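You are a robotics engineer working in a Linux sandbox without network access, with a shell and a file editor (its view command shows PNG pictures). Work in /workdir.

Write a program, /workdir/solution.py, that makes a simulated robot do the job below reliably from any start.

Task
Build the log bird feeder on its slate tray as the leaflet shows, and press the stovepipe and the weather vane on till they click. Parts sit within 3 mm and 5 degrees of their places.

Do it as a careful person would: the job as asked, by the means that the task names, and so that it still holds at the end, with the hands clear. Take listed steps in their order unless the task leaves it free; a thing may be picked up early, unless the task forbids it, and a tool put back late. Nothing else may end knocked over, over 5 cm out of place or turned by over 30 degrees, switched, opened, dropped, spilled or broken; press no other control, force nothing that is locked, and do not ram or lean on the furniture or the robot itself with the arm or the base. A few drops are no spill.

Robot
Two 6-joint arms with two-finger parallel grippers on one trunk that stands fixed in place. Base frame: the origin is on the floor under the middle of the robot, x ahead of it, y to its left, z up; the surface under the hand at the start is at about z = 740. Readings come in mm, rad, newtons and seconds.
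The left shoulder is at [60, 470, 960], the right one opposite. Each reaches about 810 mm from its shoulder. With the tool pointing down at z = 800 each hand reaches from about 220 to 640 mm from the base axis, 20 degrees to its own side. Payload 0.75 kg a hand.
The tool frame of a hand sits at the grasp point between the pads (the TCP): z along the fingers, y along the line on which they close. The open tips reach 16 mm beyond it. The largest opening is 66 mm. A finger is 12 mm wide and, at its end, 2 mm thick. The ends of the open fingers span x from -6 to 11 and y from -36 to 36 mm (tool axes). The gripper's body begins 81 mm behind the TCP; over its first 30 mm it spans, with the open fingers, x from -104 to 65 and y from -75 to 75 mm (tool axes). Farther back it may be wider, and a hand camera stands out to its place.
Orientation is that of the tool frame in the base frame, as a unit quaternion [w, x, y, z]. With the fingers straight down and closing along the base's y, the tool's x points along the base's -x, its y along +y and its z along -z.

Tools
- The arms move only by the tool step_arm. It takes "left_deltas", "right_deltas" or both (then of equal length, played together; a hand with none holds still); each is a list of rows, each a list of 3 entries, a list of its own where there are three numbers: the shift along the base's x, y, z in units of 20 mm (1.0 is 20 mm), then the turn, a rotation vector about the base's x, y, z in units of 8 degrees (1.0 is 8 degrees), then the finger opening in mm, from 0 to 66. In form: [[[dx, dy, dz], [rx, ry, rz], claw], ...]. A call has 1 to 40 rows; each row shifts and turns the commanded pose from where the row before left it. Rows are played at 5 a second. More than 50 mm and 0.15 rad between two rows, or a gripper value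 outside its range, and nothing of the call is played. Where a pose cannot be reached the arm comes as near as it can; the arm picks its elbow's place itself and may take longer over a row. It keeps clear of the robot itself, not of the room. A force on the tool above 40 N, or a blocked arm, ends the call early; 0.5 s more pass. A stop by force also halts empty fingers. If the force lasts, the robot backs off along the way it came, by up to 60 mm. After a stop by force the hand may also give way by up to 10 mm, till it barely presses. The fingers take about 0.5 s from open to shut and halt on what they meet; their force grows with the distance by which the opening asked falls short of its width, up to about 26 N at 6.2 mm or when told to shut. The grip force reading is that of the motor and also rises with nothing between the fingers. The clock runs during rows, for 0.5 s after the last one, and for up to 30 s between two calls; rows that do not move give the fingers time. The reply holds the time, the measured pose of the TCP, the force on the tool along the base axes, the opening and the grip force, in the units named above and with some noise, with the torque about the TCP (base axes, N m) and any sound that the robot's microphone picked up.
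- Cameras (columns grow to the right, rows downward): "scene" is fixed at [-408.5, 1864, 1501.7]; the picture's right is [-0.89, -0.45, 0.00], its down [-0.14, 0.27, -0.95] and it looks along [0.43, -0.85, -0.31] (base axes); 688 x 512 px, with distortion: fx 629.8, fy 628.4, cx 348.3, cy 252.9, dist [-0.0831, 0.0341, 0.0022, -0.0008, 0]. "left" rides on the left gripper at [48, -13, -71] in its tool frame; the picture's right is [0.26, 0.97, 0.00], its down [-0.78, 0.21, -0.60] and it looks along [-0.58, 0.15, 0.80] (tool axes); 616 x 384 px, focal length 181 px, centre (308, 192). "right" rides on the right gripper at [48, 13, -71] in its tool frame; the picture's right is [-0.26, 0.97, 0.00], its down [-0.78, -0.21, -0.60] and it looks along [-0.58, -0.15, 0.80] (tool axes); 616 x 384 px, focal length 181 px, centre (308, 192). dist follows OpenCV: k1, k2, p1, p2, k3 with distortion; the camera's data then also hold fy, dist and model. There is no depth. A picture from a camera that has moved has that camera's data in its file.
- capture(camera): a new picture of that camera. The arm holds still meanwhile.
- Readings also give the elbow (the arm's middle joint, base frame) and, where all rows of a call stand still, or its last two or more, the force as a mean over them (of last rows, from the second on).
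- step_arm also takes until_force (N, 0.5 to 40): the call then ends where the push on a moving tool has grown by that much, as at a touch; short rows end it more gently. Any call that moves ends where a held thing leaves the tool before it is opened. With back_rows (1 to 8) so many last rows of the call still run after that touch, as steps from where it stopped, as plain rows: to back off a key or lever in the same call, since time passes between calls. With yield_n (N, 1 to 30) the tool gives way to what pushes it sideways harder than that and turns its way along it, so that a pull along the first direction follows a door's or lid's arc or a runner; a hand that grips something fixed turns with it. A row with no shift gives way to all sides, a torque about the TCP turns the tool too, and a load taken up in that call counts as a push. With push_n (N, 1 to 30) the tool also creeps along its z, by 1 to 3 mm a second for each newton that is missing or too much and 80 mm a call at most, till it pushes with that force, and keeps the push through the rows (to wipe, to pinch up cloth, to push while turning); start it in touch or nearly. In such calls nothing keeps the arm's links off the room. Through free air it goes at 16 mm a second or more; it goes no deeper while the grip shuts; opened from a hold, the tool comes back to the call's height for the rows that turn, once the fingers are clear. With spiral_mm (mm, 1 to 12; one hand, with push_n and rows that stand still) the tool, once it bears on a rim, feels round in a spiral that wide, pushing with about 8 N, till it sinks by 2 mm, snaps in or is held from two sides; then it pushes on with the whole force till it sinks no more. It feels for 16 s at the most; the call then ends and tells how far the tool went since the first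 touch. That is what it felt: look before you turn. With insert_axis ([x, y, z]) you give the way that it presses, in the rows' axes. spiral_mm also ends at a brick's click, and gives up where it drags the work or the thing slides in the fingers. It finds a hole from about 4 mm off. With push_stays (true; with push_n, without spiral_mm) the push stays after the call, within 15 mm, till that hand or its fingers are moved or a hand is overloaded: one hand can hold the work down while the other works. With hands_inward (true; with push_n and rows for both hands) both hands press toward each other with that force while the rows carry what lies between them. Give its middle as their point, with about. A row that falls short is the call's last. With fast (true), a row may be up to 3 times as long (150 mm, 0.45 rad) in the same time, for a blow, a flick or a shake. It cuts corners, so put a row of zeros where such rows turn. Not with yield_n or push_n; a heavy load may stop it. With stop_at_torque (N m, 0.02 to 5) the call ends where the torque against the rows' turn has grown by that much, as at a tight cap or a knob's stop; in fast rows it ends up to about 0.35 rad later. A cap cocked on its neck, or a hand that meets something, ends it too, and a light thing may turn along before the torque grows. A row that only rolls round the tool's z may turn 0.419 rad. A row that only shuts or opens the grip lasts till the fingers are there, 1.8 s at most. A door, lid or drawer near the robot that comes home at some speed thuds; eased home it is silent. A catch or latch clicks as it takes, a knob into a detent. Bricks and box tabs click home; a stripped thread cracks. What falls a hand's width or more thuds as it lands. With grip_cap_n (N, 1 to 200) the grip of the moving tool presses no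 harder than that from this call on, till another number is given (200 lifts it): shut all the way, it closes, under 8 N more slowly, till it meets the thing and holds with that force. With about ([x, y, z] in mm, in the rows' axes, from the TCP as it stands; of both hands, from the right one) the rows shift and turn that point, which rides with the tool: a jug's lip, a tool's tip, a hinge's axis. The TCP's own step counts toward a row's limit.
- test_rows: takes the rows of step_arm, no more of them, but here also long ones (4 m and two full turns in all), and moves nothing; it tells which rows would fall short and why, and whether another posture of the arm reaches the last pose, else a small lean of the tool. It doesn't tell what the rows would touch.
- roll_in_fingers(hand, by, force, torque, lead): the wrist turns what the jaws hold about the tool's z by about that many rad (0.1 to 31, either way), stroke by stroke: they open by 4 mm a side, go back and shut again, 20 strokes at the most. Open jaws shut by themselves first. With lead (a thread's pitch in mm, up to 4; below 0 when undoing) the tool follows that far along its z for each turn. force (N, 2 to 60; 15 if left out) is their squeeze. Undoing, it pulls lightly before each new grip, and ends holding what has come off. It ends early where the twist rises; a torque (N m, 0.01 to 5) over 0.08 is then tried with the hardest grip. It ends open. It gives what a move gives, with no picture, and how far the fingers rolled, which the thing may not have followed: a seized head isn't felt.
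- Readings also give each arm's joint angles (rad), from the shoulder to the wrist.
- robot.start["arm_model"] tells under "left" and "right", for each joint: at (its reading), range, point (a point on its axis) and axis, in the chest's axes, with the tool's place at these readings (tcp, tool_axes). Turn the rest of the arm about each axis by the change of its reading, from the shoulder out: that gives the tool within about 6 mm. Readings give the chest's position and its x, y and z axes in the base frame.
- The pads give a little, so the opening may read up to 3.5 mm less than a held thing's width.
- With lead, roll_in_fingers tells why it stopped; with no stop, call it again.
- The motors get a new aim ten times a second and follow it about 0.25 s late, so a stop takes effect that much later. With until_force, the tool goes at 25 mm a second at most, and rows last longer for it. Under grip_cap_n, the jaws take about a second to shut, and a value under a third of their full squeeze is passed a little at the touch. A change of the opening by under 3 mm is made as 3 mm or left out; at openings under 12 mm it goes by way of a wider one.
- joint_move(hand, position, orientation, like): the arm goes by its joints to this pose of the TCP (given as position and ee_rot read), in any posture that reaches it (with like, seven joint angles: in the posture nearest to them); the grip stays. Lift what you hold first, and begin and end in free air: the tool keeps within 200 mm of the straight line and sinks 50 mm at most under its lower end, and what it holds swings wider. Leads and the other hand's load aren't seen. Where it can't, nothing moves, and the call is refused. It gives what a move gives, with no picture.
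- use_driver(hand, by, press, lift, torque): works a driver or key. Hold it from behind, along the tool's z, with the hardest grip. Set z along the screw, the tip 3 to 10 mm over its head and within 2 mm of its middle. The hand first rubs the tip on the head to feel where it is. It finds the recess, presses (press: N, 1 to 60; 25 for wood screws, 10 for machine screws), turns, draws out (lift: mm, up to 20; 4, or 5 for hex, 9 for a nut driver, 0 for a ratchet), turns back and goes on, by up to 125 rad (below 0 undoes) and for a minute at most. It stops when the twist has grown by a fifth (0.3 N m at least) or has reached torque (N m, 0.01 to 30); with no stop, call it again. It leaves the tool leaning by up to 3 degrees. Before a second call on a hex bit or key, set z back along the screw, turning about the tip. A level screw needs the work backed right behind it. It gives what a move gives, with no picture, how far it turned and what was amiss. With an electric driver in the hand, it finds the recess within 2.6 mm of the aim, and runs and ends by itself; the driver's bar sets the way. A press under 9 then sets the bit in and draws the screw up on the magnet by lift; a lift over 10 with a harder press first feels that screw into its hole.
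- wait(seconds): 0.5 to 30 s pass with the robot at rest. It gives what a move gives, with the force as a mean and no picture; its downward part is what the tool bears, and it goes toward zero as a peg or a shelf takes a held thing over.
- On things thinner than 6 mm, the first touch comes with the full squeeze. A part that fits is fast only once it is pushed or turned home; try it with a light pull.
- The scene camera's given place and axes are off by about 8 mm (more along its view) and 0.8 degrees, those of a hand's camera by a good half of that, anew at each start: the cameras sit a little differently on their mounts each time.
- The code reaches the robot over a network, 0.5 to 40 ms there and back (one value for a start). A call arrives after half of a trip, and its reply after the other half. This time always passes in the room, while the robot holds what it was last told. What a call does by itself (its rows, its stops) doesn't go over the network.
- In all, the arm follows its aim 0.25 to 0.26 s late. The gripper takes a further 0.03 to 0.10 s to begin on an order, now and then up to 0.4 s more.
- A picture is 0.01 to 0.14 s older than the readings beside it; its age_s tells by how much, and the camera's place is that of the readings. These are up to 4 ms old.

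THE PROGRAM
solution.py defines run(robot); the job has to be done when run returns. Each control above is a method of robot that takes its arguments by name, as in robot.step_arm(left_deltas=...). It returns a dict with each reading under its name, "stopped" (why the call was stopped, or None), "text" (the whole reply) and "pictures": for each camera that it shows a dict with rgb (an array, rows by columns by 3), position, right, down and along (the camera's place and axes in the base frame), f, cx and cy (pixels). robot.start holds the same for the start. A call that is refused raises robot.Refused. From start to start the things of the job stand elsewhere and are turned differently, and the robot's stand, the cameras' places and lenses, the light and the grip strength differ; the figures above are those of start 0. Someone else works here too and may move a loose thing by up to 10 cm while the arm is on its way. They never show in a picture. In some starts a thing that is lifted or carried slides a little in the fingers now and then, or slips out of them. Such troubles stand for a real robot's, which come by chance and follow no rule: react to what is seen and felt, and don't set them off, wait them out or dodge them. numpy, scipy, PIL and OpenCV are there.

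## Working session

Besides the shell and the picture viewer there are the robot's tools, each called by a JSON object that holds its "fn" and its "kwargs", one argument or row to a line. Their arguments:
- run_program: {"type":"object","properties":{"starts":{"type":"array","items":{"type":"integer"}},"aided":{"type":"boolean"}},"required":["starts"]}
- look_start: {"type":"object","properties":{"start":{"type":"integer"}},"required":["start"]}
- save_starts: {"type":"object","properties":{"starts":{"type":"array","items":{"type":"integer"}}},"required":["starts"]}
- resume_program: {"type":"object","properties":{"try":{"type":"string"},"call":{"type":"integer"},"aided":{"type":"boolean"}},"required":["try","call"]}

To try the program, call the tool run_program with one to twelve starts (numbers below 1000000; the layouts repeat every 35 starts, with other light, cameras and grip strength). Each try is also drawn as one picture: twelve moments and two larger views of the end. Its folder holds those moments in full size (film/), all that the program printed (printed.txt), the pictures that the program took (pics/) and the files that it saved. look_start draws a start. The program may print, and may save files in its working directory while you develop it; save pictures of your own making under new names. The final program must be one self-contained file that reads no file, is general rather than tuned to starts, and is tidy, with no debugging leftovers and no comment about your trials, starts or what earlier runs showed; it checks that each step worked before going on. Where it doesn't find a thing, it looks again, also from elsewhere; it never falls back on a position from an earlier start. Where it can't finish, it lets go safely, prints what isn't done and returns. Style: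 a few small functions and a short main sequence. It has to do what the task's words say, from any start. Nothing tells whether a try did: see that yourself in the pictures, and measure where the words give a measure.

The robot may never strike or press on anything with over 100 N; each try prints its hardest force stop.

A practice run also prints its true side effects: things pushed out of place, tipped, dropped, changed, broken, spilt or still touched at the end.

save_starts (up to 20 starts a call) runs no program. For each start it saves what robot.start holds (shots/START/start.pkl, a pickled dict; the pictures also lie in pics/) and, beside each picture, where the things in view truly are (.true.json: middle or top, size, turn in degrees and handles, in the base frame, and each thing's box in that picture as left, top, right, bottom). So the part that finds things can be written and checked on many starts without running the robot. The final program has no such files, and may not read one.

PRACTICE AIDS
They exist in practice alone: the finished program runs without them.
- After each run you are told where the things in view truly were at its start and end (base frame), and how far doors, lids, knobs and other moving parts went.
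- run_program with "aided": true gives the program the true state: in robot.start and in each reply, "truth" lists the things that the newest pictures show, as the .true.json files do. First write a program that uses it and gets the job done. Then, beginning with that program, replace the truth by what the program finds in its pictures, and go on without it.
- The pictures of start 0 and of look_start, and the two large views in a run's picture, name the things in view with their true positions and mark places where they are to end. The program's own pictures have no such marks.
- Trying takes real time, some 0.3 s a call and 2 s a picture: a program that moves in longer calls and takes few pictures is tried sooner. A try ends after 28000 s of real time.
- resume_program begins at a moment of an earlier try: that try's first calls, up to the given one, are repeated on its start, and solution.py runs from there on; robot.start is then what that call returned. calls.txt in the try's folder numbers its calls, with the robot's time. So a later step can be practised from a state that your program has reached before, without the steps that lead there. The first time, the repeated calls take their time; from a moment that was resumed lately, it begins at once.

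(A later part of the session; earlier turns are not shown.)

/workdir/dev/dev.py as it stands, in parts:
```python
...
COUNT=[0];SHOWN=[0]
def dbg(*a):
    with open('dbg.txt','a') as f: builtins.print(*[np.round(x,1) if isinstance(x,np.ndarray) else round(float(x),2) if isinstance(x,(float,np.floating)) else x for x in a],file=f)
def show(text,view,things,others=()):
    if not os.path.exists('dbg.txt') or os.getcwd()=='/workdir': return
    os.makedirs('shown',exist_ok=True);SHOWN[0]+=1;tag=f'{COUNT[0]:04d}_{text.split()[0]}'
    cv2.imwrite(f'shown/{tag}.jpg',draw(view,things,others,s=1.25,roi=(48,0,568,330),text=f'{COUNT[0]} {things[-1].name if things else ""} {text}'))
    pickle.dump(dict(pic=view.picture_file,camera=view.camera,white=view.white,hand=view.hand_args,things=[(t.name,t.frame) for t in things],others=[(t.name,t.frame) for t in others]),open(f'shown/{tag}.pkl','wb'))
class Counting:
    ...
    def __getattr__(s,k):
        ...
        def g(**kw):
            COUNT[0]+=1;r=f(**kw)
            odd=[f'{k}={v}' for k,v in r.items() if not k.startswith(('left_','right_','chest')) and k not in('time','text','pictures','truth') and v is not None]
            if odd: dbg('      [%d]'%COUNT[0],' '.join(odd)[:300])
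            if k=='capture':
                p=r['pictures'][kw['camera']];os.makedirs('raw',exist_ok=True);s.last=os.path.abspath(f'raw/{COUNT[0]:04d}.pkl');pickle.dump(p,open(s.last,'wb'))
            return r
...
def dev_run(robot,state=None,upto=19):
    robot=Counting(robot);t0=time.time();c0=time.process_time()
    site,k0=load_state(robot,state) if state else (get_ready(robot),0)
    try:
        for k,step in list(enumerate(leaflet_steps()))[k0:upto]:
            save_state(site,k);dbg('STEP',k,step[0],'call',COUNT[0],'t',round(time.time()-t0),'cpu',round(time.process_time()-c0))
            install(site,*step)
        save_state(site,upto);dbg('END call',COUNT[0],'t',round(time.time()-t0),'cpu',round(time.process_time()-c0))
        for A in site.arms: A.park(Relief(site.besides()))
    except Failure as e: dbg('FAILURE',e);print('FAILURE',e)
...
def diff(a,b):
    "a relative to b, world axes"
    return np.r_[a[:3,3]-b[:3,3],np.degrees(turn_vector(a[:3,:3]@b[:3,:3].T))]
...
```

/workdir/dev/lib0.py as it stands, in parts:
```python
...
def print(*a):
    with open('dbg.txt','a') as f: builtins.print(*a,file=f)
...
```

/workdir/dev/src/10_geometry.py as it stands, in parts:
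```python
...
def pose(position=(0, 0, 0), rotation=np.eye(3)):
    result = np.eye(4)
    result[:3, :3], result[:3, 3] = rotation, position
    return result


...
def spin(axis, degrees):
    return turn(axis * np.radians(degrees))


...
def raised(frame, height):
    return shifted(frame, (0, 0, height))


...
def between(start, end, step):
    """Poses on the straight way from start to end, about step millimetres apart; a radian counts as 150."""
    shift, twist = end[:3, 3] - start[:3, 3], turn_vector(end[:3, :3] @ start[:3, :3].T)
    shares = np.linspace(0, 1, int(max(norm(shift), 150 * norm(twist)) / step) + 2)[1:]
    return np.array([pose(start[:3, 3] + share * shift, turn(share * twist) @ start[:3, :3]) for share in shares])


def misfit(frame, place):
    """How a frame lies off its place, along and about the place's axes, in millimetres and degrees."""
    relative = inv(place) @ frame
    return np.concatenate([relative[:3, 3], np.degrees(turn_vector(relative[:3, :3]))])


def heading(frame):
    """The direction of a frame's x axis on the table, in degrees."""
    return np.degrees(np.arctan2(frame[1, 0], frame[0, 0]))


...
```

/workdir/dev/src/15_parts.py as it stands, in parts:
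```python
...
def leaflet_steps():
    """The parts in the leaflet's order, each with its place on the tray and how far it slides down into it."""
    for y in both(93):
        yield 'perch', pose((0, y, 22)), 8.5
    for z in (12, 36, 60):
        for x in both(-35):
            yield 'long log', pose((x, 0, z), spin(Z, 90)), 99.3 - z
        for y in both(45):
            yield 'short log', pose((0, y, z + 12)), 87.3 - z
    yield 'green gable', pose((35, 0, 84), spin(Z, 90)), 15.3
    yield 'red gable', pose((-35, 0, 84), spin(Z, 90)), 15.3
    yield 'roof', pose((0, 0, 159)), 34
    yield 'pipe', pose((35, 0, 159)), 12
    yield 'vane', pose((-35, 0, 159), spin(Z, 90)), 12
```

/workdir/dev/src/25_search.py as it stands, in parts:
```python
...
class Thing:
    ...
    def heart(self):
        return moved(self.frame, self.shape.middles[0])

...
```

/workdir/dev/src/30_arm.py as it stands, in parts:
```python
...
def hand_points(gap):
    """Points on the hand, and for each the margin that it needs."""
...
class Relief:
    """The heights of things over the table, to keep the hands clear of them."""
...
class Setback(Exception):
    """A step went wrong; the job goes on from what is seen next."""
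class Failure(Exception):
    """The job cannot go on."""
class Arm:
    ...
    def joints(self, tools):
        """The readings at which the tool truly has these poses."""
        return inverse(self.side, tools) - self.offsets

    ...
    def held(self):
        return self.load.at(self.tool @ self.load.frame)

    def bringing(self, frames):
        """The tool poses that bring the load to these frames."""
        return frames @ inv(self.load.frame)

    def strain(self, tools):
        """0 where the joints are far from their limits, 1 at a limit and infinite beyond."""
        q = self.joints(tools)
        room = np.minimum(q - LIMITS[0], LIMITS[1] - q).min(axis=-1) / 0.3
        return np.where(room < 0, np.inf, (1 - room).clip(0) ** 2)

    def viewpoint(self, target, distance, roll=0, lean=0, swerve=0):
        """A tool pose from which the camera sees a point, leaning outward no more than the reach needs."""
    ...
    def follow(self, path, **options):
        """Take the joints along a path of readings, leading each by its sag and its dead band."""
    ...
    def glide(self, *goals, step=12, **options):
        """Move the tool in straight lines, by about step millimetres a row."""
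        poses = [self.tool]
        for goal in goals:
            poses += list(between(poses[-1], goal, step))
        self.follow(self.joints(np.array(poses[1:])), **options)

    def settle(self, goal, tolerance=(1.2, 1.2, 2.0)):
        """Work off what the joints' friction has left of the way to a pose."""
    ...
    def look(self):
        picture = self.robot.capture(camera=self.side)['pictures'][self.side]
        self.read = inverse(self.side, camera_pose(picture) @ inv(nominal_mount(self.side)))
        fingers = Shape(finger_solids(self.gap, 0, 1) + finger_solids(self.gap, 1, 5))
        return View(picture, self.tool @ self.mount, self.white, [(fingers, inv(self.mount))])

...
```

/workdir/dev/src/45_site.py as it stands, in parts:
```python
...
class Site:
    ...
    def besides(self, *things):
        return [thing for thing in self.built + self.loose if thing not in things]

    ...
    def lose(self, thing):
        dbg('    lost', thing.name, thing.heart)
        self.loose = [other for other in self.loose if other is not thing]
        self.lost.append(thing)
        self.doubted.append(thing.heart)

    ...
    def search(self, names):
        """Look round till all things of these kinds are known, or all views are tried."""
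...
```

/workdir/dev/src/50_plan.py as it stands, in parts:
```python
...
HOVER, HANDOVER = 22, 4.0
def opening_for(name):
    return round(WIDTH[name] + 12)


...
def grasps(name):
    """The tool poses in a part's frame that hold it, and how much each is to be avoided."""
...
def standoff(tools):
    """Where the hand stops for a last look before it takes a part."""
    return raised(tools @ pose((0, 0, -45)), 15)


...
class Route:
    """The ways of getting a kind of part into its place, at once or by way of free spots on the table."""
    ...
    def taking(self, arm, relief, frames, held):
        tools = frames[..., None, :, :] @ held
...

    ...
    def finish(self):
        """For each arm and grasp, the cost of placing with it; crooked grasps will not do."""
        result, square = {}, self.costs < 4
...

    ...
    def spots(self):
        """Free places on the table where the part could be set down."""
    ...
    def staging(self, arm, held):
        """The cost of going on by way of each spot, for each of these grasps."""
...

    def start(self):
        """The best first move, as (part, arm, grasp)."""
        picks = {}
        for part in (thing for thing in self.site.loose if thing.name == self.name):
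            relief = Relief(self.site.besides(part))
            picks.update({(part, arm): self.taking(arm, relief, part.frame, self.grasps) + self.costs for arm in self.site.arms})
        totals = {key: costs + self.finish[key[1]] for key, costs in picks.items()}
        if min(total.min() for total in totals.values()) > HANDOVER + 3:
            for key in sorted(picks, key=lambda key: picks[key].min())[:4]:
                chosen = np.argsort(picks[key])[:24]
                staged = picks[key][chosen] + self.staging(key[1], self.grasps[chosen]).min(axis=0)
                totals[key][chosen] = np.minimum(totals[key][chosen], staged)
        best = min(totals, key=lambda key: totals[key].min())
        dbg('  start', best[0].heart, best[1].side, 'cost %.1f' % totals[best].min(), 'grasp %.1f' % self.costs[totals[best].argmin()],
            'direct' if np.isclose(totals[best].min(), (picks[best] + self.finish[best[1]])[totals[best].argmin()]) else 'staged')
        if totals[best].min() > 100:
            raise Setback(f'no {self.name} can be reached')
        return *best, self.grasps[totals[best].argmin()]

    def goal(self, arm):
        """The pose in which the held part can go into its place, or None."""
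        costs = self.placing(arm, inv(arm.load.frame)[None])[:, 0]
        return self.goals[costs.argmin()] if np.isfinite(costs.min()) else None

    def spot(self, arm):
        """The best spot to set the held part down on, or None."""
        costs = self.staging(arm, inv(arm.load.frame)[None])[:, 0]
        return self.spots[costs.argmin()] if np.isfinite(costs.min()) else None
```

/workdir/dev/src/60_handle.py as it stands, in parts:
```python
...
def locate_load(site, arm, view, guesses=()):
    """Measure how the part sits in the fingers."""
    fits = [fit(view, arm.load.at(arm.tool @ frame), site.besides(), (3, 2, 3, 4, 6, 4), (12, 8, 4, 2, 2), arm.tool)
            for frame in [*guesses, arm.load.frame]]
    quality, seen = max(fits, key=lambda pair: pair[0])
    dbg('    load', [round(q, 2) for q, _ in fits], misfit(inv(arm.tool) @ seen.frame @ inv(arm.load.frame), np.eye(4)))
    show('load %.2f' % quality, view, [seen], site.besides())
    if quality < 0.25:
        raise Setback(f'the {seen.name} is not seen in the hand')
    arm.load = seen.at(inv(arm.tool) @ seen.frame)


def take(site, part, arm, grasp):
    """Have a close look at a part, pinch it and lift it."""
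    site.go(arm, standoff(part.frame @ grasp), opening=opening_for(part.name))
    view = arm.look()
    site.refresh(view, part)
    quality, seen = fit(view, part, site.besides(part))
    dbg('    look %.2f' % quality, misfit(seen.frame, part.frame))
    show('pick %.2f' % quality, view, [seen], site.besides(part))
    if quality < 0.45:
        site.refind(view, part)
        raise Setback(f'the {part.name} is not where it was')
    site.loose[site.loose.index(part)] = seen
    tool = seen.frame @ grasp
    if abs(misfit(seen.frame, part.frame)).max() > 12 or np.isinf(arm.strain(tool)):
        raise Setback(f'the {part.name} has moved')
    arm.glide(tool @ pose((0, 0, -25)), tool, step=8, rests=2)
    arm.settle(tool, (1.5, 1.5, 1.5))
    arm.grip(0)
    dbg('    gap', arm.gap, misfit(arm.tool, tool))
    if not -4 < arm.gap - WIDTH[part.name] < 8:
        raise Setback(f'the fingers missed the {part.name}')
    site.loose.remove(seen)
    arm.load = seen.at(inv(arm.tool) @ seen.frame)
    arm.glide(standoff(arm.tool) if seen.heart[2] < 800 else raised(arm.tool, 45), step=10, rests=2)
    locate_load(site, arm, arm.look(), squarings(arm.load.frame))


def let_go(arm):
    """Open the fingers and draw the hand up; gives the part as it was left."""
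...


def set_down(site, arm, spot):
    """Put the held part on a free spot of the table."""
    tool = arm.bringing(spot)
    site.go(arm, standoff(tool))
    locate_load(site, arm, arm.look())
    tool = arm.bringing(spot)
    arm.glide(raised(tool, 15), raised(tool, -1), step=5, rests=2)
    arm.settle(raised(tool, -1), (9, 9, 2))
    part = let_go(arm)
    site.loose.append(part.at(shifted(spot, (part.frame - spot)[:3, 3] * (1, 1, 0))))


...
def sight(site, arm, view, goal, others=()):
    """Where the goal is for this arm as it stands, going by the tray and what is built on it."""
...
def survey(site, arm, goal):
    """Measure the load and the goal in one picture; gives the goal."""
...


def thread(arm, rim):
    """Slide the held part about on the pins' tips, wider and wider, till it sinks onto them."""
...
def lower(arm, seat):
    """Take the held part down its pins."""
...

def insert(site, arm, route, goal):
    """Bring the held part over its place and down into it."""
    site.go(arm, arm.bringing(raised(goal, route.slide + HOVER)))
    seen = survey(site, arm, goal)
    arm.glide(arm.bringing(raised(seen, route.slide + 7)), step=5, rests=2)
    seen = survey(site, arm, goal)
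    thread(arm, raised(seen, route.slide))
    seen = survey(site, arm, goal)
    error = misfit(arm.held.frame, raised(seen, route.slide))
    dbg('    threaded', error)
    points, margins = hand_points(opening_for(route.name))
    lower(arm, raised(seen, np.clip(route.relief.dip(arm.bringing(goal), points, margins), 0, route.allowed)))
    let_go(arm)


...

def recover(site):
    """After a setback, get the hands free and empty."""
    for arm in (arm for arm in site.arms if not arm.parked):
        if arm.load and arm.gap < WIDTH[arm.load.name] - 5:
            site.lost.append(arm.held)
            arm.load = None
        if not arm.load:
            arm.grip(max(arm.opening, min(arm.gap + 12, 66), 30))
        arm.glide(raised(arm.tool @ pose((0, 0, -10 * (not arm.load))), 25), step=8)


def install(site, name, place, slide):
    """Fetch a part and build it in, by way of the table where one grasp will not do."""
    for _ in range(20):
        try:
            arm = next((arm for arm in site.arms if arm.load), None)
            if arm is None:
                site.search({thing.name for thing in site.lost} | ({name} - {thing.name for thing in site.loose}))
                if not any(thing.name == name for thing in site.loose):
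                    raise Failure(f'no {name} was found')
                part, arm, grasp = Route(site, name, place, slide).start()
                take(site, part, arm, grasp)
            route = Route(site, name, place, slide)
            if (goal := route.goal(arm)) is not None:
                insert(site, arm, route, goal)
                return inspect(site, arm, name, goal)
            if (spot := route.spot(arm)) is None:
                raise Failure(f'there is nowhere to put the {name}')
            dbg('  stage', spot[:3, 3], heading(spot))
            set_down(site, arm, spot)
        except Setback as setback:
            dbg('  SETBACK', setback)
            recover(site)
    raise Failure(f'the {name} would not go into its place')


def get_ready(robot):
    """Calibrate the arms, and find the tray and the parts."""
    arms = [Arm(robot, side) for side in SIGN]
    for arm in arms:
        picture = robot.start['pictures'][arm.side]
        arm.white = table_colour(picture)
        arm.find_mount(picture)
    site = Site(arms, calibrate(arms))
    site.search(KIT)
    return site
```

{"fn": "run_program", "kwargs": {
  "starts": [0]
}}

```text
start 0: the program ran to its end; ended at 307 s after 174 calls; force stops 0; side effects: none; picture: runs/018_start0/film.png
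truly, at the start (base frame, mm): birch perch middle [348.0, -11.0, 746.0], turned -175.0 degrees; birch perch middle [645.0, -123.0, 746.0], turned -91.0 degrees; long log middle [316.0, 353.0, 752.0], turned -72.0 degrees; long log middle [388.0, 350.0, 752.0], turned -94.0 degrees; short log middle [340.0, 234.0, 752.0], turned 178.0 degrees; short log middle [319.0, 80.0, 752.0], turned 108.0 degrees; long log middle [437.0, 363.0, 752.0], turned -95.0 degrees; long log middle [491.0, 365.0, 752.0], turned -92.0 degrees; short log middle [436.0, 204.0, 752.0], turned -90.0 degrees; short log middle [518.0, 217.0, 752.0], turned -47.0 degrees; long log middle [562.0, 489.0, 752.0], turned -159.0 degrees; long log middle [657.0, 404.0, 752.0], turned -3.0 degrees; short log middle [647.0, 322.0, 752.0], turned -179.0 degrees; short log middle [634.0, 120.0, 752.0], turned 101.0 degrees; red gable middle [504.0, -202.0, 789.0], turned -83.0 degrees; green gable middle [593.0, -194.0, 789.0], turned -91.0 degrees
truly, at the end (base frame, mm): birch perch middle [501.0, -91.0, 781.0], turned 179.0 degrees; birch perch middle [645.0, -123.0, 746.0], turned -91.0 degrees; long log middle [316.0, 353.0, 752.0], turned -72.0 degrees; long log middle [388.0, 350.0, 752.0], turned -94.0 degrees; short log middle [340.0, 234.0, 752.0], turned 178.0 degrees; short log middle [319.0, 80.0, 752.0], turned 108.0 degrees; long log middle [437.0, 363.0, 752.0], turned -95.0 degrees; long log middle [491.0, 365.0, 752.0], turned -92.0 degrees; short log middle [436.0, 204.0, 752.0], turned -90.0 degrees; short log middle [518.0, 217.0, 752.0], turned -47.0 degrees; long log middle [562.0, 489.0, 752.0], turned -159.0 degrees; long log middle [657.0, 404.0, 752.0], turned -3.0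 degrees; short log middle [647.0, 322.0, 752.0], turned -179.0 degrees; short log middle [634.0, 120.0, 752.0], turned 101.0 degrees; red gable middle [504.0, -202.0, 789.0], turned -83.0 degrees; green gable middle [593.0, -194.0, 789.0], turned -91.0 degrees
FAILURE the perch would not go into its place
```

```bash
cd /workdir/runs/018_start0; cut -c1-220 dbg.txt | head -90; ls shown | grep jpg | tr '\n' ' '
```

```text
      [2] right joints allow a turn about the tool's z of=[2.793, -3.142]
      [4] left joints allow a turn about the tool's z of=[2.967, -2.967]
      [5] taken=
      [6] left joints allow a turn about the tool's z of=[2.967, -2.967]
      [7] taken=
      [8] left joints allow a turn about the tool's z of=[0.524, -5.411]
      [9] taken=
      [10] left joints allow a turn about the tool's z of=[4.712, -1.222]
      [11] taken=
      [12] left joints allow a turn about the tool's z of=[4.887, -1.047]
      [13] taken=
      [14] left joints allow a turn about the tool's z of=[0.349, -5.585]
      [15] left joints allow a turn about the tool's z of=[0.349, -5.585]
      [16] taken=
      [17] left joints allow a turn about the tool's z of=[2.618, -3.316]
      [18] taken=
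      [19] left joints allow a turn about the tool's z of=[3.142, -2.967]
      [20] right joints allow a turn about the tool's z of=[2.967, -2.967]
      [21] taken=
      [22] right joints allow a turn about the tool's z of=[2.967, -2.967]
      [23] taken=
      [24] right joints allow a turn about the tool's z of=[0.524, -5.411]
      [25] taken=
      [26] right joints allow a turn about the tool's z of=[4.712, -1.222]
      [27] taken=
      [28] right joints allow a turn about the tool's z of=[4.887, -1.047]
      [29] taken=
      [30] right joints allow a turn about the tool's z of=[0.349, -5.585]
      [31] right joints allow a turn about the tool's z of=[0.349, -5.585]
      [32] taken=
      [33] right joints allow a turn about the tool's z of=[2.618, -3.316]
      [34] taken=
      [35] right joints allow a turn about the tool's z of=[2.793, -3.142]
calibrated 14 [502.3  -1.3 754. ] -0.19 [array([-0.52,  0.12,  0.05,  1.3 ,  0.13, -1.59]), array([ 0.3 ,  0.02, -0.02, -1.05,  0.8 , -1.42])]
      [36] left joints allow a turn about the tool's z of=[2.967, -3.142]
      [37] taken=
      [38] left joints allow a turn about the tool's z of=[2.967, -2.967]
      [39] taken=
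      [40] left joints allow a turn about the tool's z of=[3.665, -2.269]
      [41] taken=
      [42] left joints allow a turn about the tool's z of=[2.967, -2.967]
      [43] taken=
      [44] left joints allow a turn about the tool's z of=[2.967, -2.967]
      [45] taken=
      [46] left joints allow a turn about the tool's z of=[1.92, -4.014]
      [47] taken=
      [48] left joints allow a turn about the tool's z of=[3.142, -2.967]
      [49] right joints allow a turn about the tool's z of=[2.967, -2.967]
      [50] taken=
      [51] right joints allow a turn about the tool's z of=[2.967, -2.967]
      [52] taken=
      [53] right joints allow a turn about the tool's z of=[2.269, -3.665]
      [54] taken=
      [55] right joints allow a turn about the tool's z of=[2.967, -2.967]
      [56] taken=
      [57] right joints allow a turn about the tool's z of=[2.967, -2.967]
      [58] taken=
      [59] right joints allow a turn about the tool's z of=[4.014, -1.92]
      [60] taken=
      [61] right joints allow a turn about the tool's z of=[2.269, -3.665]
      [62] taken=
      [63] right joints allow a turn about the tool's z of=[3.665, -2.269]
      [64] taken=
   search leaflet 14 [(np.float64(0.58), [714.0, -118.0])]
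   search roof 14 [(np.float64(0.79), [366.0, -310.0])]
   search red gable 14 [(np.float64(0.73), [502.0, -202.0])]
   search green gable 14 [(np.float64(0.8), [591.0, -195.0])]
   search long log 14 [(np.float64(0.95), [490.0, 364.0]), (np.float64(0.93), [314.0, 351.0]), (np.float64(0.9), [386.0, 348.0]), (np.float64(0.88), [434.0, 360.0]), (np.float64(0.87), [656.0, 402.0]), (np.float64(0.8), 
   search short log 14 [(np.float64(0.98), [645.0, 320.0]), (np.float64(0.97), [632.0, 118.0]), (np.float64(0.97), [434.0, 202.0]), (np.float64(0.96), [338.0, 233.0]), (np.float64(0.96), [317.0, 80.0]), (np.float64(0.95)
   search perch 14 [(np.float64(0.73), [645.0, -118.0]), (np.float64(0.6), [340.0, -11.0]), (np.float64(0.56), [679.0, -577.0])]
   search pipe 14 [(np.float64(0.63), [565.0, -362.0])]
   search vane 14 [(np.float64(0.83), [549.0, -486.0])]
STEP 0 perch call 64 t 125 cpu 21
  start [340.2 -11.4 745.3] right cost 0.4 grasp 0.1 direct
      [65] right joints allow a turn about the tool's z of=[4.887, -1.047]
      [66] taken=
    look 0.84 [ 6.6 -0.9 -2.2 -0.1  0.1  0.8]
      [67] right joints allow a turn about the tool's z of=[4.887, -1.047]
      settle [ 2.1  1.6 -0.7]
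      [68] right joints allow a turn about the tool's z of=[4.887, -1.047]
      settle [ 1.2 -0.2 -0.6]
      [69] right joints allow a turn about the tool's z of=[4.887, -1.047]
    gap 11.0 [-0.1 -1.  -0.5  0.2  0.  -0.1]
      [70] right joints allow a turn about the tool's z of=[5.061, -1.047]
      [71] taken=
    load [np.float64(0.77), np.float64(0.76)] [ 5.  -1.4  0.1  0.3 -4.3 -0.9]
      [72] right joints allow a turn about the tool's z of=[5.236, -0.698]
      [73] taken=
    load [np.float64(0.78)] [-1.3  0.4 -2.8 -0.2  5.2  0.8]
    sight 0.90 [ 0.9  0.  -0.2 -0.2  0.   0. ]
0066_pick.jpg 0071_load.jpg 0073_load.jpg 0073_sight.jpg 0075_load.jpg 0075_sight.jpg 0107_load.jpg 0107_sight.jpg 0109_load.jpg 0109_sight.jpg 0130_load.jpg 0130_sight.jpg 0134_inspect.jpg 0134_sight.jpg 
```

```bash
cd /workdir; python - <<'E'
s=open('dev/dev.py').read()
s=s.replace("""k not in('time','text','pictures','truth') and v is not None]""","""k not in('time','text','pictures','truth','taken') and 'joints allow' not in k and v is not None]""")
s=s.replace("""def dbg(*a):
    with open('dbg.txt','a') as f: builtins.print(*[np.round(x,1) if isinstance(x,np.ndarray) else round(float(x),2) if isinstance(x,(float,np.floating)) else x for x in a],file=f)""",
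"""def _s(x):
    if isinstance(x,np.ndarray): return '['+' '.join('%.1f'%v for v in x.ravel())+']'
    if isinstance(x,(float,np.floating)): return '%.2f'%x
    if isinstance(x,(list,tuple)): return '('+' '.join(map(_s,x))+')'
    return str(x)
def dbg(*a):
    with open('dbg.txt','a') as f: builtins.print(*map(_s,a),file=f)""")
open('dev/dev.py','w').write(s)
E
cat > dev/sh.py <<'E'
import sys,glob,cv2,numpy as np
run=glob.glob(f'/workdir/runs/{sys.argv[1]}')[0]
fs=[f for p in sys.argv[2:] for f in sorted(glob.glob(f'{run}/shown/*{p}*.jpg'))]
ims=[cv2.imread(f) for f in fs];c=2 if len(ims)<=6 else 3
if c==3: ims=[cv2.resize(i,None,fx=.8,fy=.8,interpolation=cv2.INTER_AREA) for i in ims]
while len(ims)%c: ims.append(ims[0]*0)
cv2.imwrite('/tmp/a.png',np.vstack([np.hstack(ims[i:i+c]) for i in range(0,len(ims),c)]))
E
cd runs/018_start0; grep -v 'joints allow\|taken=' dbg.txt | sed 's/np.float64//g' | cut -c1-150 | sed -n '20,110p'; cd /workdir; python dev/sh.py 018_start0 0066 0071 0075 0107_load 0134_ins
```

```text
    load [(0.74)] [-0.1  0.  -0.3  0.   0.2  0.1]
    sight 0.87 [ 0.9 -0.  -0.5 -0.  -0.1  0. ]
      thread 0 [ 0.  0. -6.] [1.  1.8 3. ]
      thread 1 [-0.7 -1.3 -7.5] [1.8 2.2 3.2]
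      thread 2 [-1.9 -2.8 -9. ] [1.9 2.2 3.1]
      thread 3 [ -3.2  -4.4 -10.5] [1.7 2.  3.2]
      thread 4 [ -4.6  -5.7 -12. ] [1.5 1.8 3. ]
      thread 5 [ -5.9  -7.2 -12. ] [0.8 0.9 3. ]
      thread 6 [ -6.3  -8.3 -12. ] [-1.7 -2.8 -0.7]
      thread 7 [ -4.5  -6.6 -12. ] [-1.6 -2.7 -0.8]
      thread 8 [ -2.7  -4.1 -12. ] [-1.4 -2.5 -1. ]
      thread 9 [ -1.8  -1.3 -12. ] [-0.9 -1.9 -1.2]
      thread 10 [ -2.3   0.5 -12. ] [-0.7 -1.7 -1.3]
      thread 11 [ -3.    0.9 -12. ] [-0.3 -1.  -1.3]
      thread 12 [ -2.8   0.1 -12. ] [-0.2 -0.9 -1.3]
      thread 13 [ -1.2  -0.3 -12. ] [-0.1 -0.8 -1.3]
      thread 14 [  0.6   1.1 -12. ] [ 0.2 -0.6 -1.4]
      thread 15 [  0.7   3.6 -12. ] [ 0.6 -0.1 -1.7]
      thread 16 [ -1.4   5.1 -12. ] [ 1.3  0.4 -1.8]
      thread 17 [ -4.7   4.1 -12. ] [ 1.4  0.7 -2.4]
      thread 18 [ -6.4   1.1 -12. ] [ 1.3  0.6 -2.3]
      thread 19 [ -5.5  -1.4 -12. ] [ 1.1  0.4 -2.2]
      thread 20 [ -3.5  -1.3 -12. ] [ 0.3 -0.3 -2.5]
      thread 21 [ -2.6   1.5 -12. ] [ 0.4 -0.2 -2.5]
      thread 22 [ -4.4   4.  -12. ] [ 0.5 -0.1 -2.6]
      thread 23 [ -7.6   4.  -12. ] [ 0.6 -0.1 -2.7]
      thread 24 [ -9.5   1.7 -12. ] [ 0.3 -0.2 -2.5]
      thread 25 [ -8.5  -0.7 -12. ] [ 0.2 -0.2 -2.6]
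      thread 26 [ -5.9  -0.9 -12. ] [-0.8 -0.5 -2.5]
      thread 27 [ -3.6   1.5 -12. ] [-0.5 -0.3 -2.7]
  SETBACK the perch did not go on
    load [(0.67)] [ 0.3 -0.1 -2.6  0.4 -3.6  0.8]
    sight 0.88 [ 1.3  0.5  0.3 -0.3 -0.   0.2]
    load [(0.74)] [ 1.4  0.2 -0.3  0.5 -0.7 -0.1]
    sight 0.89 [ 1.3  0.3 -0.5 -0.1 -0.1  0.1]
      thread 0 [ 0.  0. -6.] [-0.6 -1.6 -0.3]
      thread 1 [ 0.4  1.1 -7.5] [ 0.2 -0.6 -0.4]
      thread 2 [ 0.3  1.5 -9. ] [ 1.  -0.2 -0.8]
      thread 3 [ -0.4   1.6 -10.5] [ 1.2 -0.1 -0.8]
      thread 4 [ -1.4   1.7 -12. ] [ 1.5 -0.  -0.8]
      thread 5 [ -2.7   1.5 -12. ] [ 2.3  0.2 -2.4]
      thread 6 [ -4.2   0.8 -12. ] [ 2.4  0.3 -2.4]
      thread 7 [ -5.2   0.4 -12. ] [ 2.2  0.2 -2.4]
      thread 8 [ -6.1   0.9 -12. ] [ 2.   0.1 -2.4]
      thread 9 [ -7.6   1.8 -12. ] [ 1.9  0.1 -2.4]
      thread 10 [-10.1   2.3 -12. ] [ 1.6 -0.1 -2.6]
      thread 11 [-12.    1.6 -12. ] [-0.9 -0.1 -3. ]
      thread 12 [-11.4   0.1 -12. ] [-1.1 -0.1 -3. ]
      thread 13 [ -9.2  -0.7 -12. ] [-1.4 -0.3 -3. ]
      thread 14 [ -6.5   0.3 -12. ] [-1.7 -0.7 -3.2]
      thread 15 [ -5.    2.8 -12. ] [-1.4 -0.4 -3.5]
      thread 16 [ -5.8   4.6 -12. ] [-1.4 -0.1 -3.2]
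      thread 17 [ -7.1   4.  -12. ] [-1.3 -0.  -3.2]
      thread 18 [ -6.9   1.4 -12. ] [-1.   0.4 -4.4]
      thread 19 [ -4.4  -0.9 -12. ] [-1.   0.4 -4.6]
    load [(0.52)] [ 3.3 -0.5 -3.   0.7 -1.3  2.3]
    sight 0.89 [ 1.3  0.2 -0.6 -0.1 -0.1  0.1]
    threaded [ 0.1 -0.7 -1.   2.2  0.4 -2.3]
      lower [ 1.6 -0.   7.1  0.7 -0.5 -0.9]
    sight 0.86 [ 1.2  0.5 -0.1 -0.1  0.   0.1]
    inspect 0.72 [ 0.3  1.6  9.5  0.1  2.5 -1.6]
STEP 1 perch call 134 t 225 cpu 24
  start [ 644.7 -117.9  744. ] left cost inf grasp 0.0 direct
  SETBACK no perch can be reached
  start [ 644.7 -117.9  744. ] left cost inf grasp 0.0 direct
  SETBACK no perch can be reached
  start [ 644.7 -117.9  744. ] left cost inf grasp 0.0 direct
  SETBACK no perch can be reached
  start [ 644.7 -117.9  744. ] left cost inf grasp 0.0 direct
  SETBACK no perch can be reached
  start [ 644.7 -117.9  744. ] left cost inf grasp 0.0 direct
  SETBACK no perch can be reached
  start [ 644.7 -117.9  744. ] left cost inf grasp 0.0 direct
  SETBACK no perch can be reached
  start [ 644.7 -117.9  744. ] left cost inf grasp 0.0 direct
  SETBACK no perch can be reached
  start [ 644.7 -117.9  744. ] left cost inf grasp 0.0 direct
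  SETBACK no perch can be reached
  start [ 644.7 -117.9  744. ] left cost inf grasp 0.0 direct
  SETBACK no perch can be reached
  start [ 644.7 -117.9  744. ] left cost inf grasp 0.0 direct
  SETBACK no perch can be reached
  start [ 644.7 -117.9  744. ] left cost inf grasp 0.0 direct
  SETBACK no perch can be reached
  start [ 644.7 -117.9  744. ] left cost inf grasp 0.0 direct
  SETBACK no perch can be reached
  start [ 644.7 -117.9  744. ] left cost inf grasp 0.0 direct
  SETBACK no perch can be reached
  start [ 644.7 -117.9  744. ] left cost inf grasp 0.0 direct
  SETBACK no perch can be reached
  start [ 644.7 -117.9  744. ] left cost inf grasp 0.0 direct
```

View /tmp/a.png

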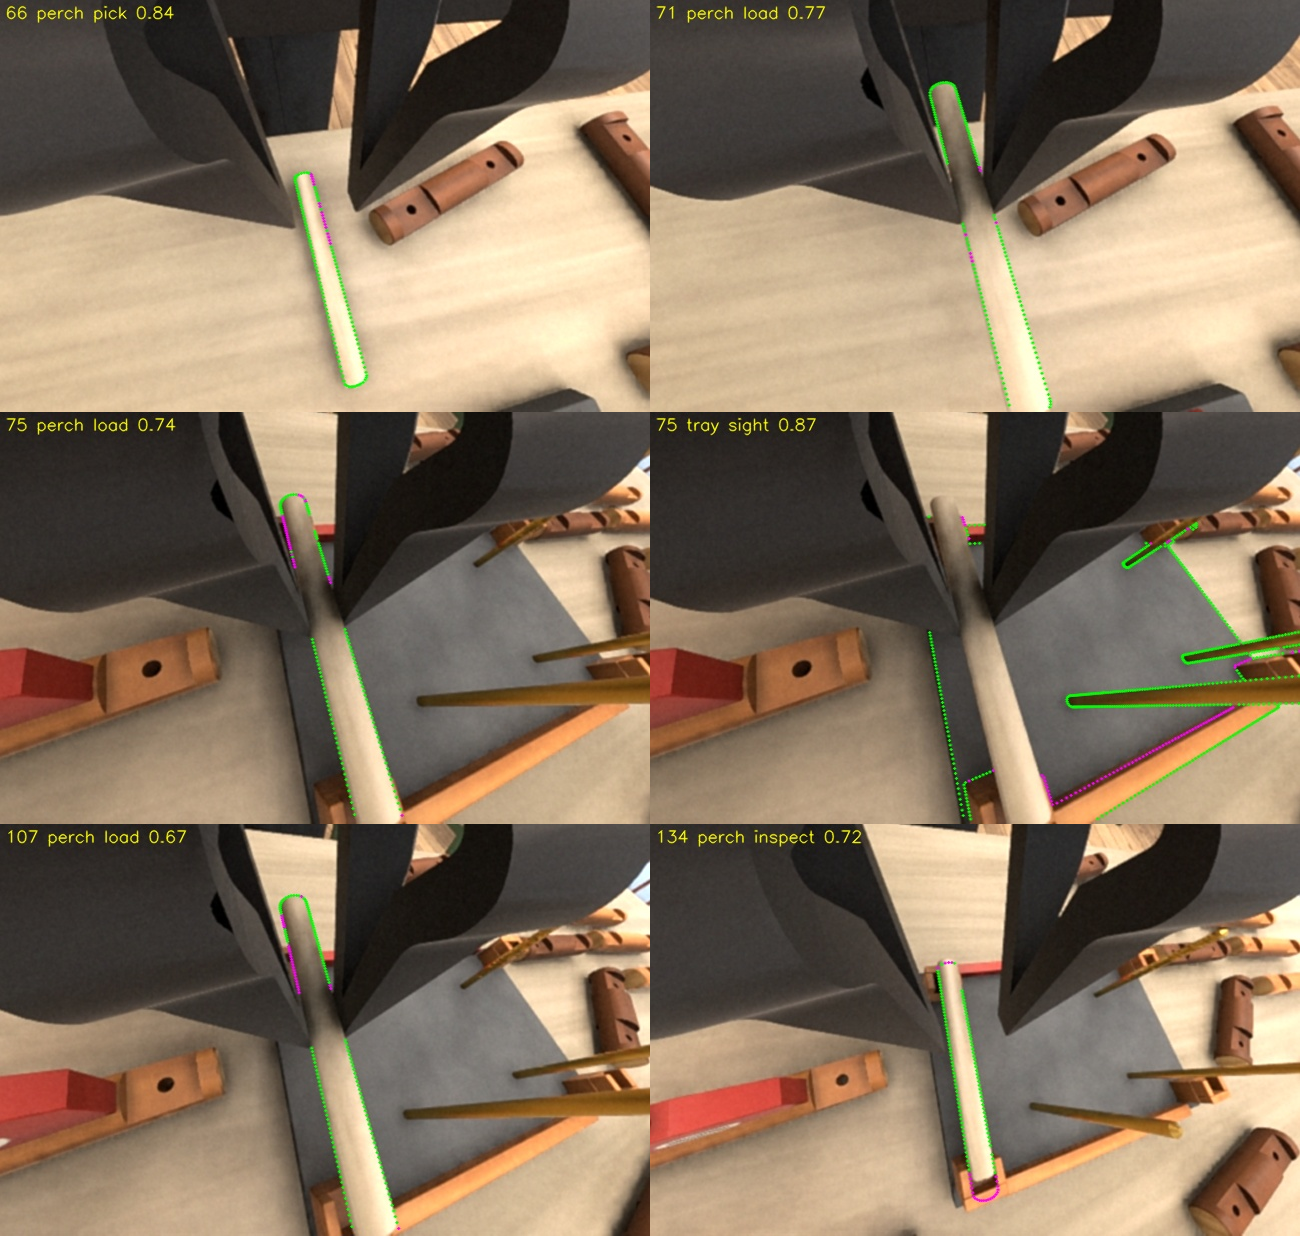

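```bash
cd /workdir/dev/src; python - <<'E'
def sub(f,a,b,n=1):
    s=open(f).read(); assert a in s,(f,a); open(f,'w').write(s.replace(a,b) if n==0 else s.replace(a,b,n))
def cut(f,a,b,new):
    s=open(f).read(); i=s.index(a); j=s.index(b,i) if b else len(s); open(f,'w').write(s[:i]+new+s[j:])
sub('15_parts.py','''    yield 'vane', pose((-35, 0, 159), spin(Z, 90)), 12
''','''    yield 'vane', pose((-35, 0, 159), spin(Z, 90)), 12
''')
cut('50_plan.py','    def start(self):','    def goal(self','''    def start(self, parts, direct=True, ignored=()):
        """The best first move with one of the parts, as (part, arm, grasp), or None."""
        picks = {}
        for part in parts:
            relief = Relief(self.site.besides(part, *ignored))
            picks.update({(part, arm): self.taking(arm, relief, part.frame, self.grasps) + self.costs for arm in self.site.arms})
        totals = {key: costs + (self.finish[key[1]] if direct else np.inf) for key, costs in picks.items()}
        if min(total.min() for total in totals.values()) > HANDOVER + 3:
            for key in sorted(picks, key=lambda key: picks[key].min())[:4]:
                chosen = np.argsort(picks[key])[:24]
                staged = picks[key][chosen] + self.staging(key[1], self.grasps[chosen]).min(axis=0)
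                totals[key][chosen] = np.minimum(totals[key][chosen], staged)
        best = min(totals, key=lambda key: totals[key].min())
        dbg('  start', self.name, best[0].heart, best[1].side, 'cost %.1f' % totals[best].min(), 'grasp %.1f' % self.costs[totals[best].argmin()], 'direct' if np.isclose(totals[best].min(), (picks[best] + self.finish[best[1]])[totals[best].argmin()]) else 'staged')
        return (*best, self.grasps[totals[best].argmin()]) if totals[best].min() < 100 else None

''')
cut('50_plan.py','    def spot(self',None,'''    def spot(self, arm, apart):
        """The best spot to set the held part down on, perhaps well apart from the other things, or None."""
        costs = self.staging(arm, inv(arm.load.frame)[None])[:, 0]
        if apart:
            hearts = np.array([thing.heart for thing in self.site.besides()])
            costs += 0.2 * (160 - norm(self.spots[:, None, :2, 3] - hearts[:, :2], axis=2).min(axis=1)).clip(0)
        return self.spots[costs.argmin()] if np.isfinite(costs.min()) else None


def route_for(site, name):
    """The route of the next part of a kind."""
    places = [step for step in leaflet_steps() if step[0] == name]
    return Route(site, *places[sum(thing.name == name for thing in site.built)])


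def first_move(site, name):
    """How to take a part of a kind, or else a thing that lies in its way, as (part, arm, grasp)."""
    route, parts = route_for(site, name), [thing for thing in site.loose if thing.name == name]
    if move := route.start(parts):
        return move
    others = [thing for thing in site.loose if thing.name not in (name, 'leaflet')]
    if move := route.start(parts, ignored=others):
        tool = move[0].frame @ move[2]
        tools, (points, margins) = np.array([tool, standoff(tool)]), hand_points(opening_for(name))
        for other in sorted(others, key=lambda other: -Relief([other]).dip(tools, points, margins).max())[:3]:
            if move := route_for(site, other.name).start([other], direct=False):
                return move
    site.lose(parts[0])
    raise Setback(f'no {name} can be reached')
''')
f='60_handle.py'
sub(f,'''    fits = [fit(view, arm.load.at(arm.tool @ frame), site.besides(), (3, 2, 3, 4, 6, 4), (12, 8, 4, 2, 2), arm.tool)
''','''    spread = (1, 1, 0.1, 1, 0.1, 1) if arm.load.name == 'perch' else (3, 2, 3, 4, 6, 4)
    fits = [fit(view, arm.load.at(arm.tool @ frame), site.besides(), spread, (12, 8, 4, 2, 2), arm.tool)
''')
sub(f,"standoff(arm.tool) if seen.heart[2] < 800 else raised(arm.tool, 45)","raised(arm.tool, 40)")
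sub(f,'''    tool = arm.bringing(spot)
    site.go(arm, standoff(tool))
''','''    site.go(arm, arm.bringing(raised(spot, 40)))
''')
cut(f,'def insert(','def recover(','''def cradle(arm, seat):
    """Set one end of the held perch into its cradle, slide it against the stop there, and lower the other end."""
    def way(end):
        return arm.bringing(np.array([pose(seat[:3, 3] + (end * shift, 0, height), spin(Y, end * tilt) @ seat[:3, :3])
                                      for shift, height, tilt in ((-4, 26, 9), (-4, 6, 9), (5, 6, 9), (5, -4, 0))]))
    above, *path = min(way(1), way(-1), key=lambda tools: arm.strain(tools).max())
    arm.glide(above, step=6, rests=2)
    arm.settle(above, (1.5, 2, 9))
    for start, end in zip([above, *path], path):
        arm.follow(arm.joints(between(start, end, 3)), rests=2)
        dbg('      cradle', diff(arm.held.frame, seat))
    arm.follow([arm.joints(arm.bringing(seat))])


def insert(site, arm, route, goal):
    """Bring the held part over its place and down into it."""
    site.go(arm, arm.bringing(raised(goal, route.slide + HOVER)))
    seen = survey(site, arm, goal)
    if route.name == 'perch':
        return cradle(arm, seen)
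    arm.glide(arm.bringing(raised(seen, route.slide + 7)), step=5, rests=2)
    seen = survey(site, arm, goal)
    thread(arm, raised(seen, route.slide))
    seen = survey(site, arm, goal)
    error = misfit(arm.held.frame, raised(seen, route.slide))
    dbg('    threaded', error)
    points, margins = hand_points(opening_for(route.name))
    lower(arm, raised(seen, np.clip(route.relief.dip(arm.bringing(goal), points, margins), 0, route.allowed)))


def inspect(site, arm, part, goal):
    """Check from aslant that a part sits in its place, and count it as built."""
    site.loose.append(part)
    site.go(arm, arm.viewpoint(goal[:3, 3], 220, lean=20), opening=66)
    view = arm.look()
    site.loose.remove(part)
    seen = sight(site, arm, view, goal, [part.at(goal)])
    others = [thing.at(seen @ inv(goal) @ thing.frame) for thing in site.built] + site.loose
    fits = [fit(view, part.at(frame), others, (0.5, 0.5, 4, 1, 3, 2), (8, 4, 2, 2)) for frame in (seen, part.frame)]
    quality, part = max(fits, key=lambda pair: pair[0])
    error = misfit(part.frame, seen)
    dbg('    inspect', [q for q, _ in fits], error)
    show('inspect %.2f' % quality, view, [part], others)
    if quality < 0.3:
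        site.lost.append(part)
    elif norm(error[:3]) > 3 or norm(error[3:]) > 4:
        site.loose.append(part)
    else:
        return site.built.append(part.at(goal))
    raise Setback(f'the {part.name} does not sit in its place')


''')
cut(f,'def install(','def get_ready(','''def install(site, name):
    """Fetch a part and build it in, by way of the table where one grasp will not do."""
    for _ in range(20):
        try:
            arm = next((arm for arm in site.arms if arm.load), None)
            if arm is None:
                site.search({thing.name for thing in site.lost} | ({name} - {thing.name for thing in site.loose}))
                if not any(thing.name == name for thing in site.loose):
                    raise Failure(f'no {name} was found')
                part, arm, grasp = first_move(site, name)
                take(site, part, arm, grasp)
                insertions = 0
            route = route_for(site, arm.load.name)
            if route.name == name and insertions < 2 and (goal := route.goal(arm)) is not None:
                insertions += 1
                insert(site, arm, route, goal)
                return inspect(site, arm, let_go(arm), goal)
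            if (spot := route.spot(arm, apart=route.name != name)) is None:
                raise Failure(f'there is nowhere to put the {route.name}')
            dbg('  stage', spot[:3, 3], heading(spot))
            set_down(site, arm, spot)
        except Setback as setback:
            dbg('  SETBACK', setback)
            recover(site)
    raise Failure(f'the {name} would not go into its place')


''')
sub('../dev.py','install(site,*step)','install(site,step[0])')
E
cd /workdir; cat > solution.py <<'E'
import sys; sys.path.insert(0,'/workdir/dev')
from dev import *
def run(robot):
    dev_run(robot, '/workdir/runs/018_start0/state00.pkl', upto=6)
E
sed -n '62,66p' runs/018_start0/calls.txt
```

```text
62 140.7 s capture
63 144.5 s step_arm
64 144.5 s capture
65 168.4 s step_arm
66 168.4 s capture
```

{"fn": "resume_program", "kwargs": {
  "try": "018_start0",
  "call": 64
}}

```text
start 0: the program ran to its end; ended at 538 s after 198 calls; force stops 0; side effects: none; picture: runs/019_start0/film.png
truly, at the start (base frame, mm): birch perch middle [348.0, -11.0, 746.0], turned -175.0 degrees; birch perch middle [645.0, -123.0, 746.0], turned -91.0 degrees; long log middle [316.0, 353.0, 752.0], turned -72.0 degrees; long log middle [388.0, 350.0, 752.0], turned -94.0 degrees; short log middle [340.0, 234.0, 752.0], turned 178.0 degrees; short log middle [319.0, 80.0, 752.0], turned 108.0 degrees; long log middle [437.0, 363.0, 752.0], turned -95.0 degrees; long log middle [491.0, 365.0, 752.0], turned -92.0 degrees; short log middle [436.0, 204.0, 752.0], turned -90.0 degrees; short log middle [518.0, 217.0, 752.0], turned -47.0 degrees; long log middle [562.0, 489.0, 752.0], turned -159.0 degrees; long log middle [657.0, 404.0, 752.0],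 turned -3.0 degrees; short log middle [647.0, 322.0, 752.0], turned -179.0 degrees; short log middle [634.0, 120.0, 752.0], turned 101.0 degrees; red gable middle [504.0, -202.0, 789.0], turned -83.0 degrees; green gable middle [593.0, -194.0, 789.0], turned -91.0 degrees
truly, at the end (base frame, mm): birch perch middle [507.0, -92.0, 776.0], turned -179.0 degrees; birch perch middle [503.0, 93.0, 776.0], turned 1.0 degrees; long log middle [470.0, -1.0, 766.0], turned 91.0 degrees; long log middle [388.0, 350.0, 752.0], turned -94.0 degrees; short log middle [504.0, 45.0, 778.0], turned 1.0 degrees; short log middle [507.0, -44.0, 778.0], turned 1.0 degrees; long log middle [437.0, 363.0, 752.0], turned -95.0 degrees; long log middle [542.0, 1.0, 766.0], turned 91.0 degrees; short log middle [436.0, 204.0, 752.0], turned -90.0 degrees; short log middle [518.0, 217.0, 752.0], turned -47.0 degrees; long log middle [562.0, 489.0, 752.0], turned -159.0 degrees; long log middle [657.0, 404.0, 752.0], turned -3.0 degrees; short log middle [647.0, 322.0, 752.0], turned -179.0 degrees; short log middle [634.0, 120.0, 752.0], turned 101.0 degrees; red gable middle [504.0, -202.0, 789.0], turned -83.0 degrees; green gable middle [341.0, -140.0, 789.0], turned 12.0 degrees
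```

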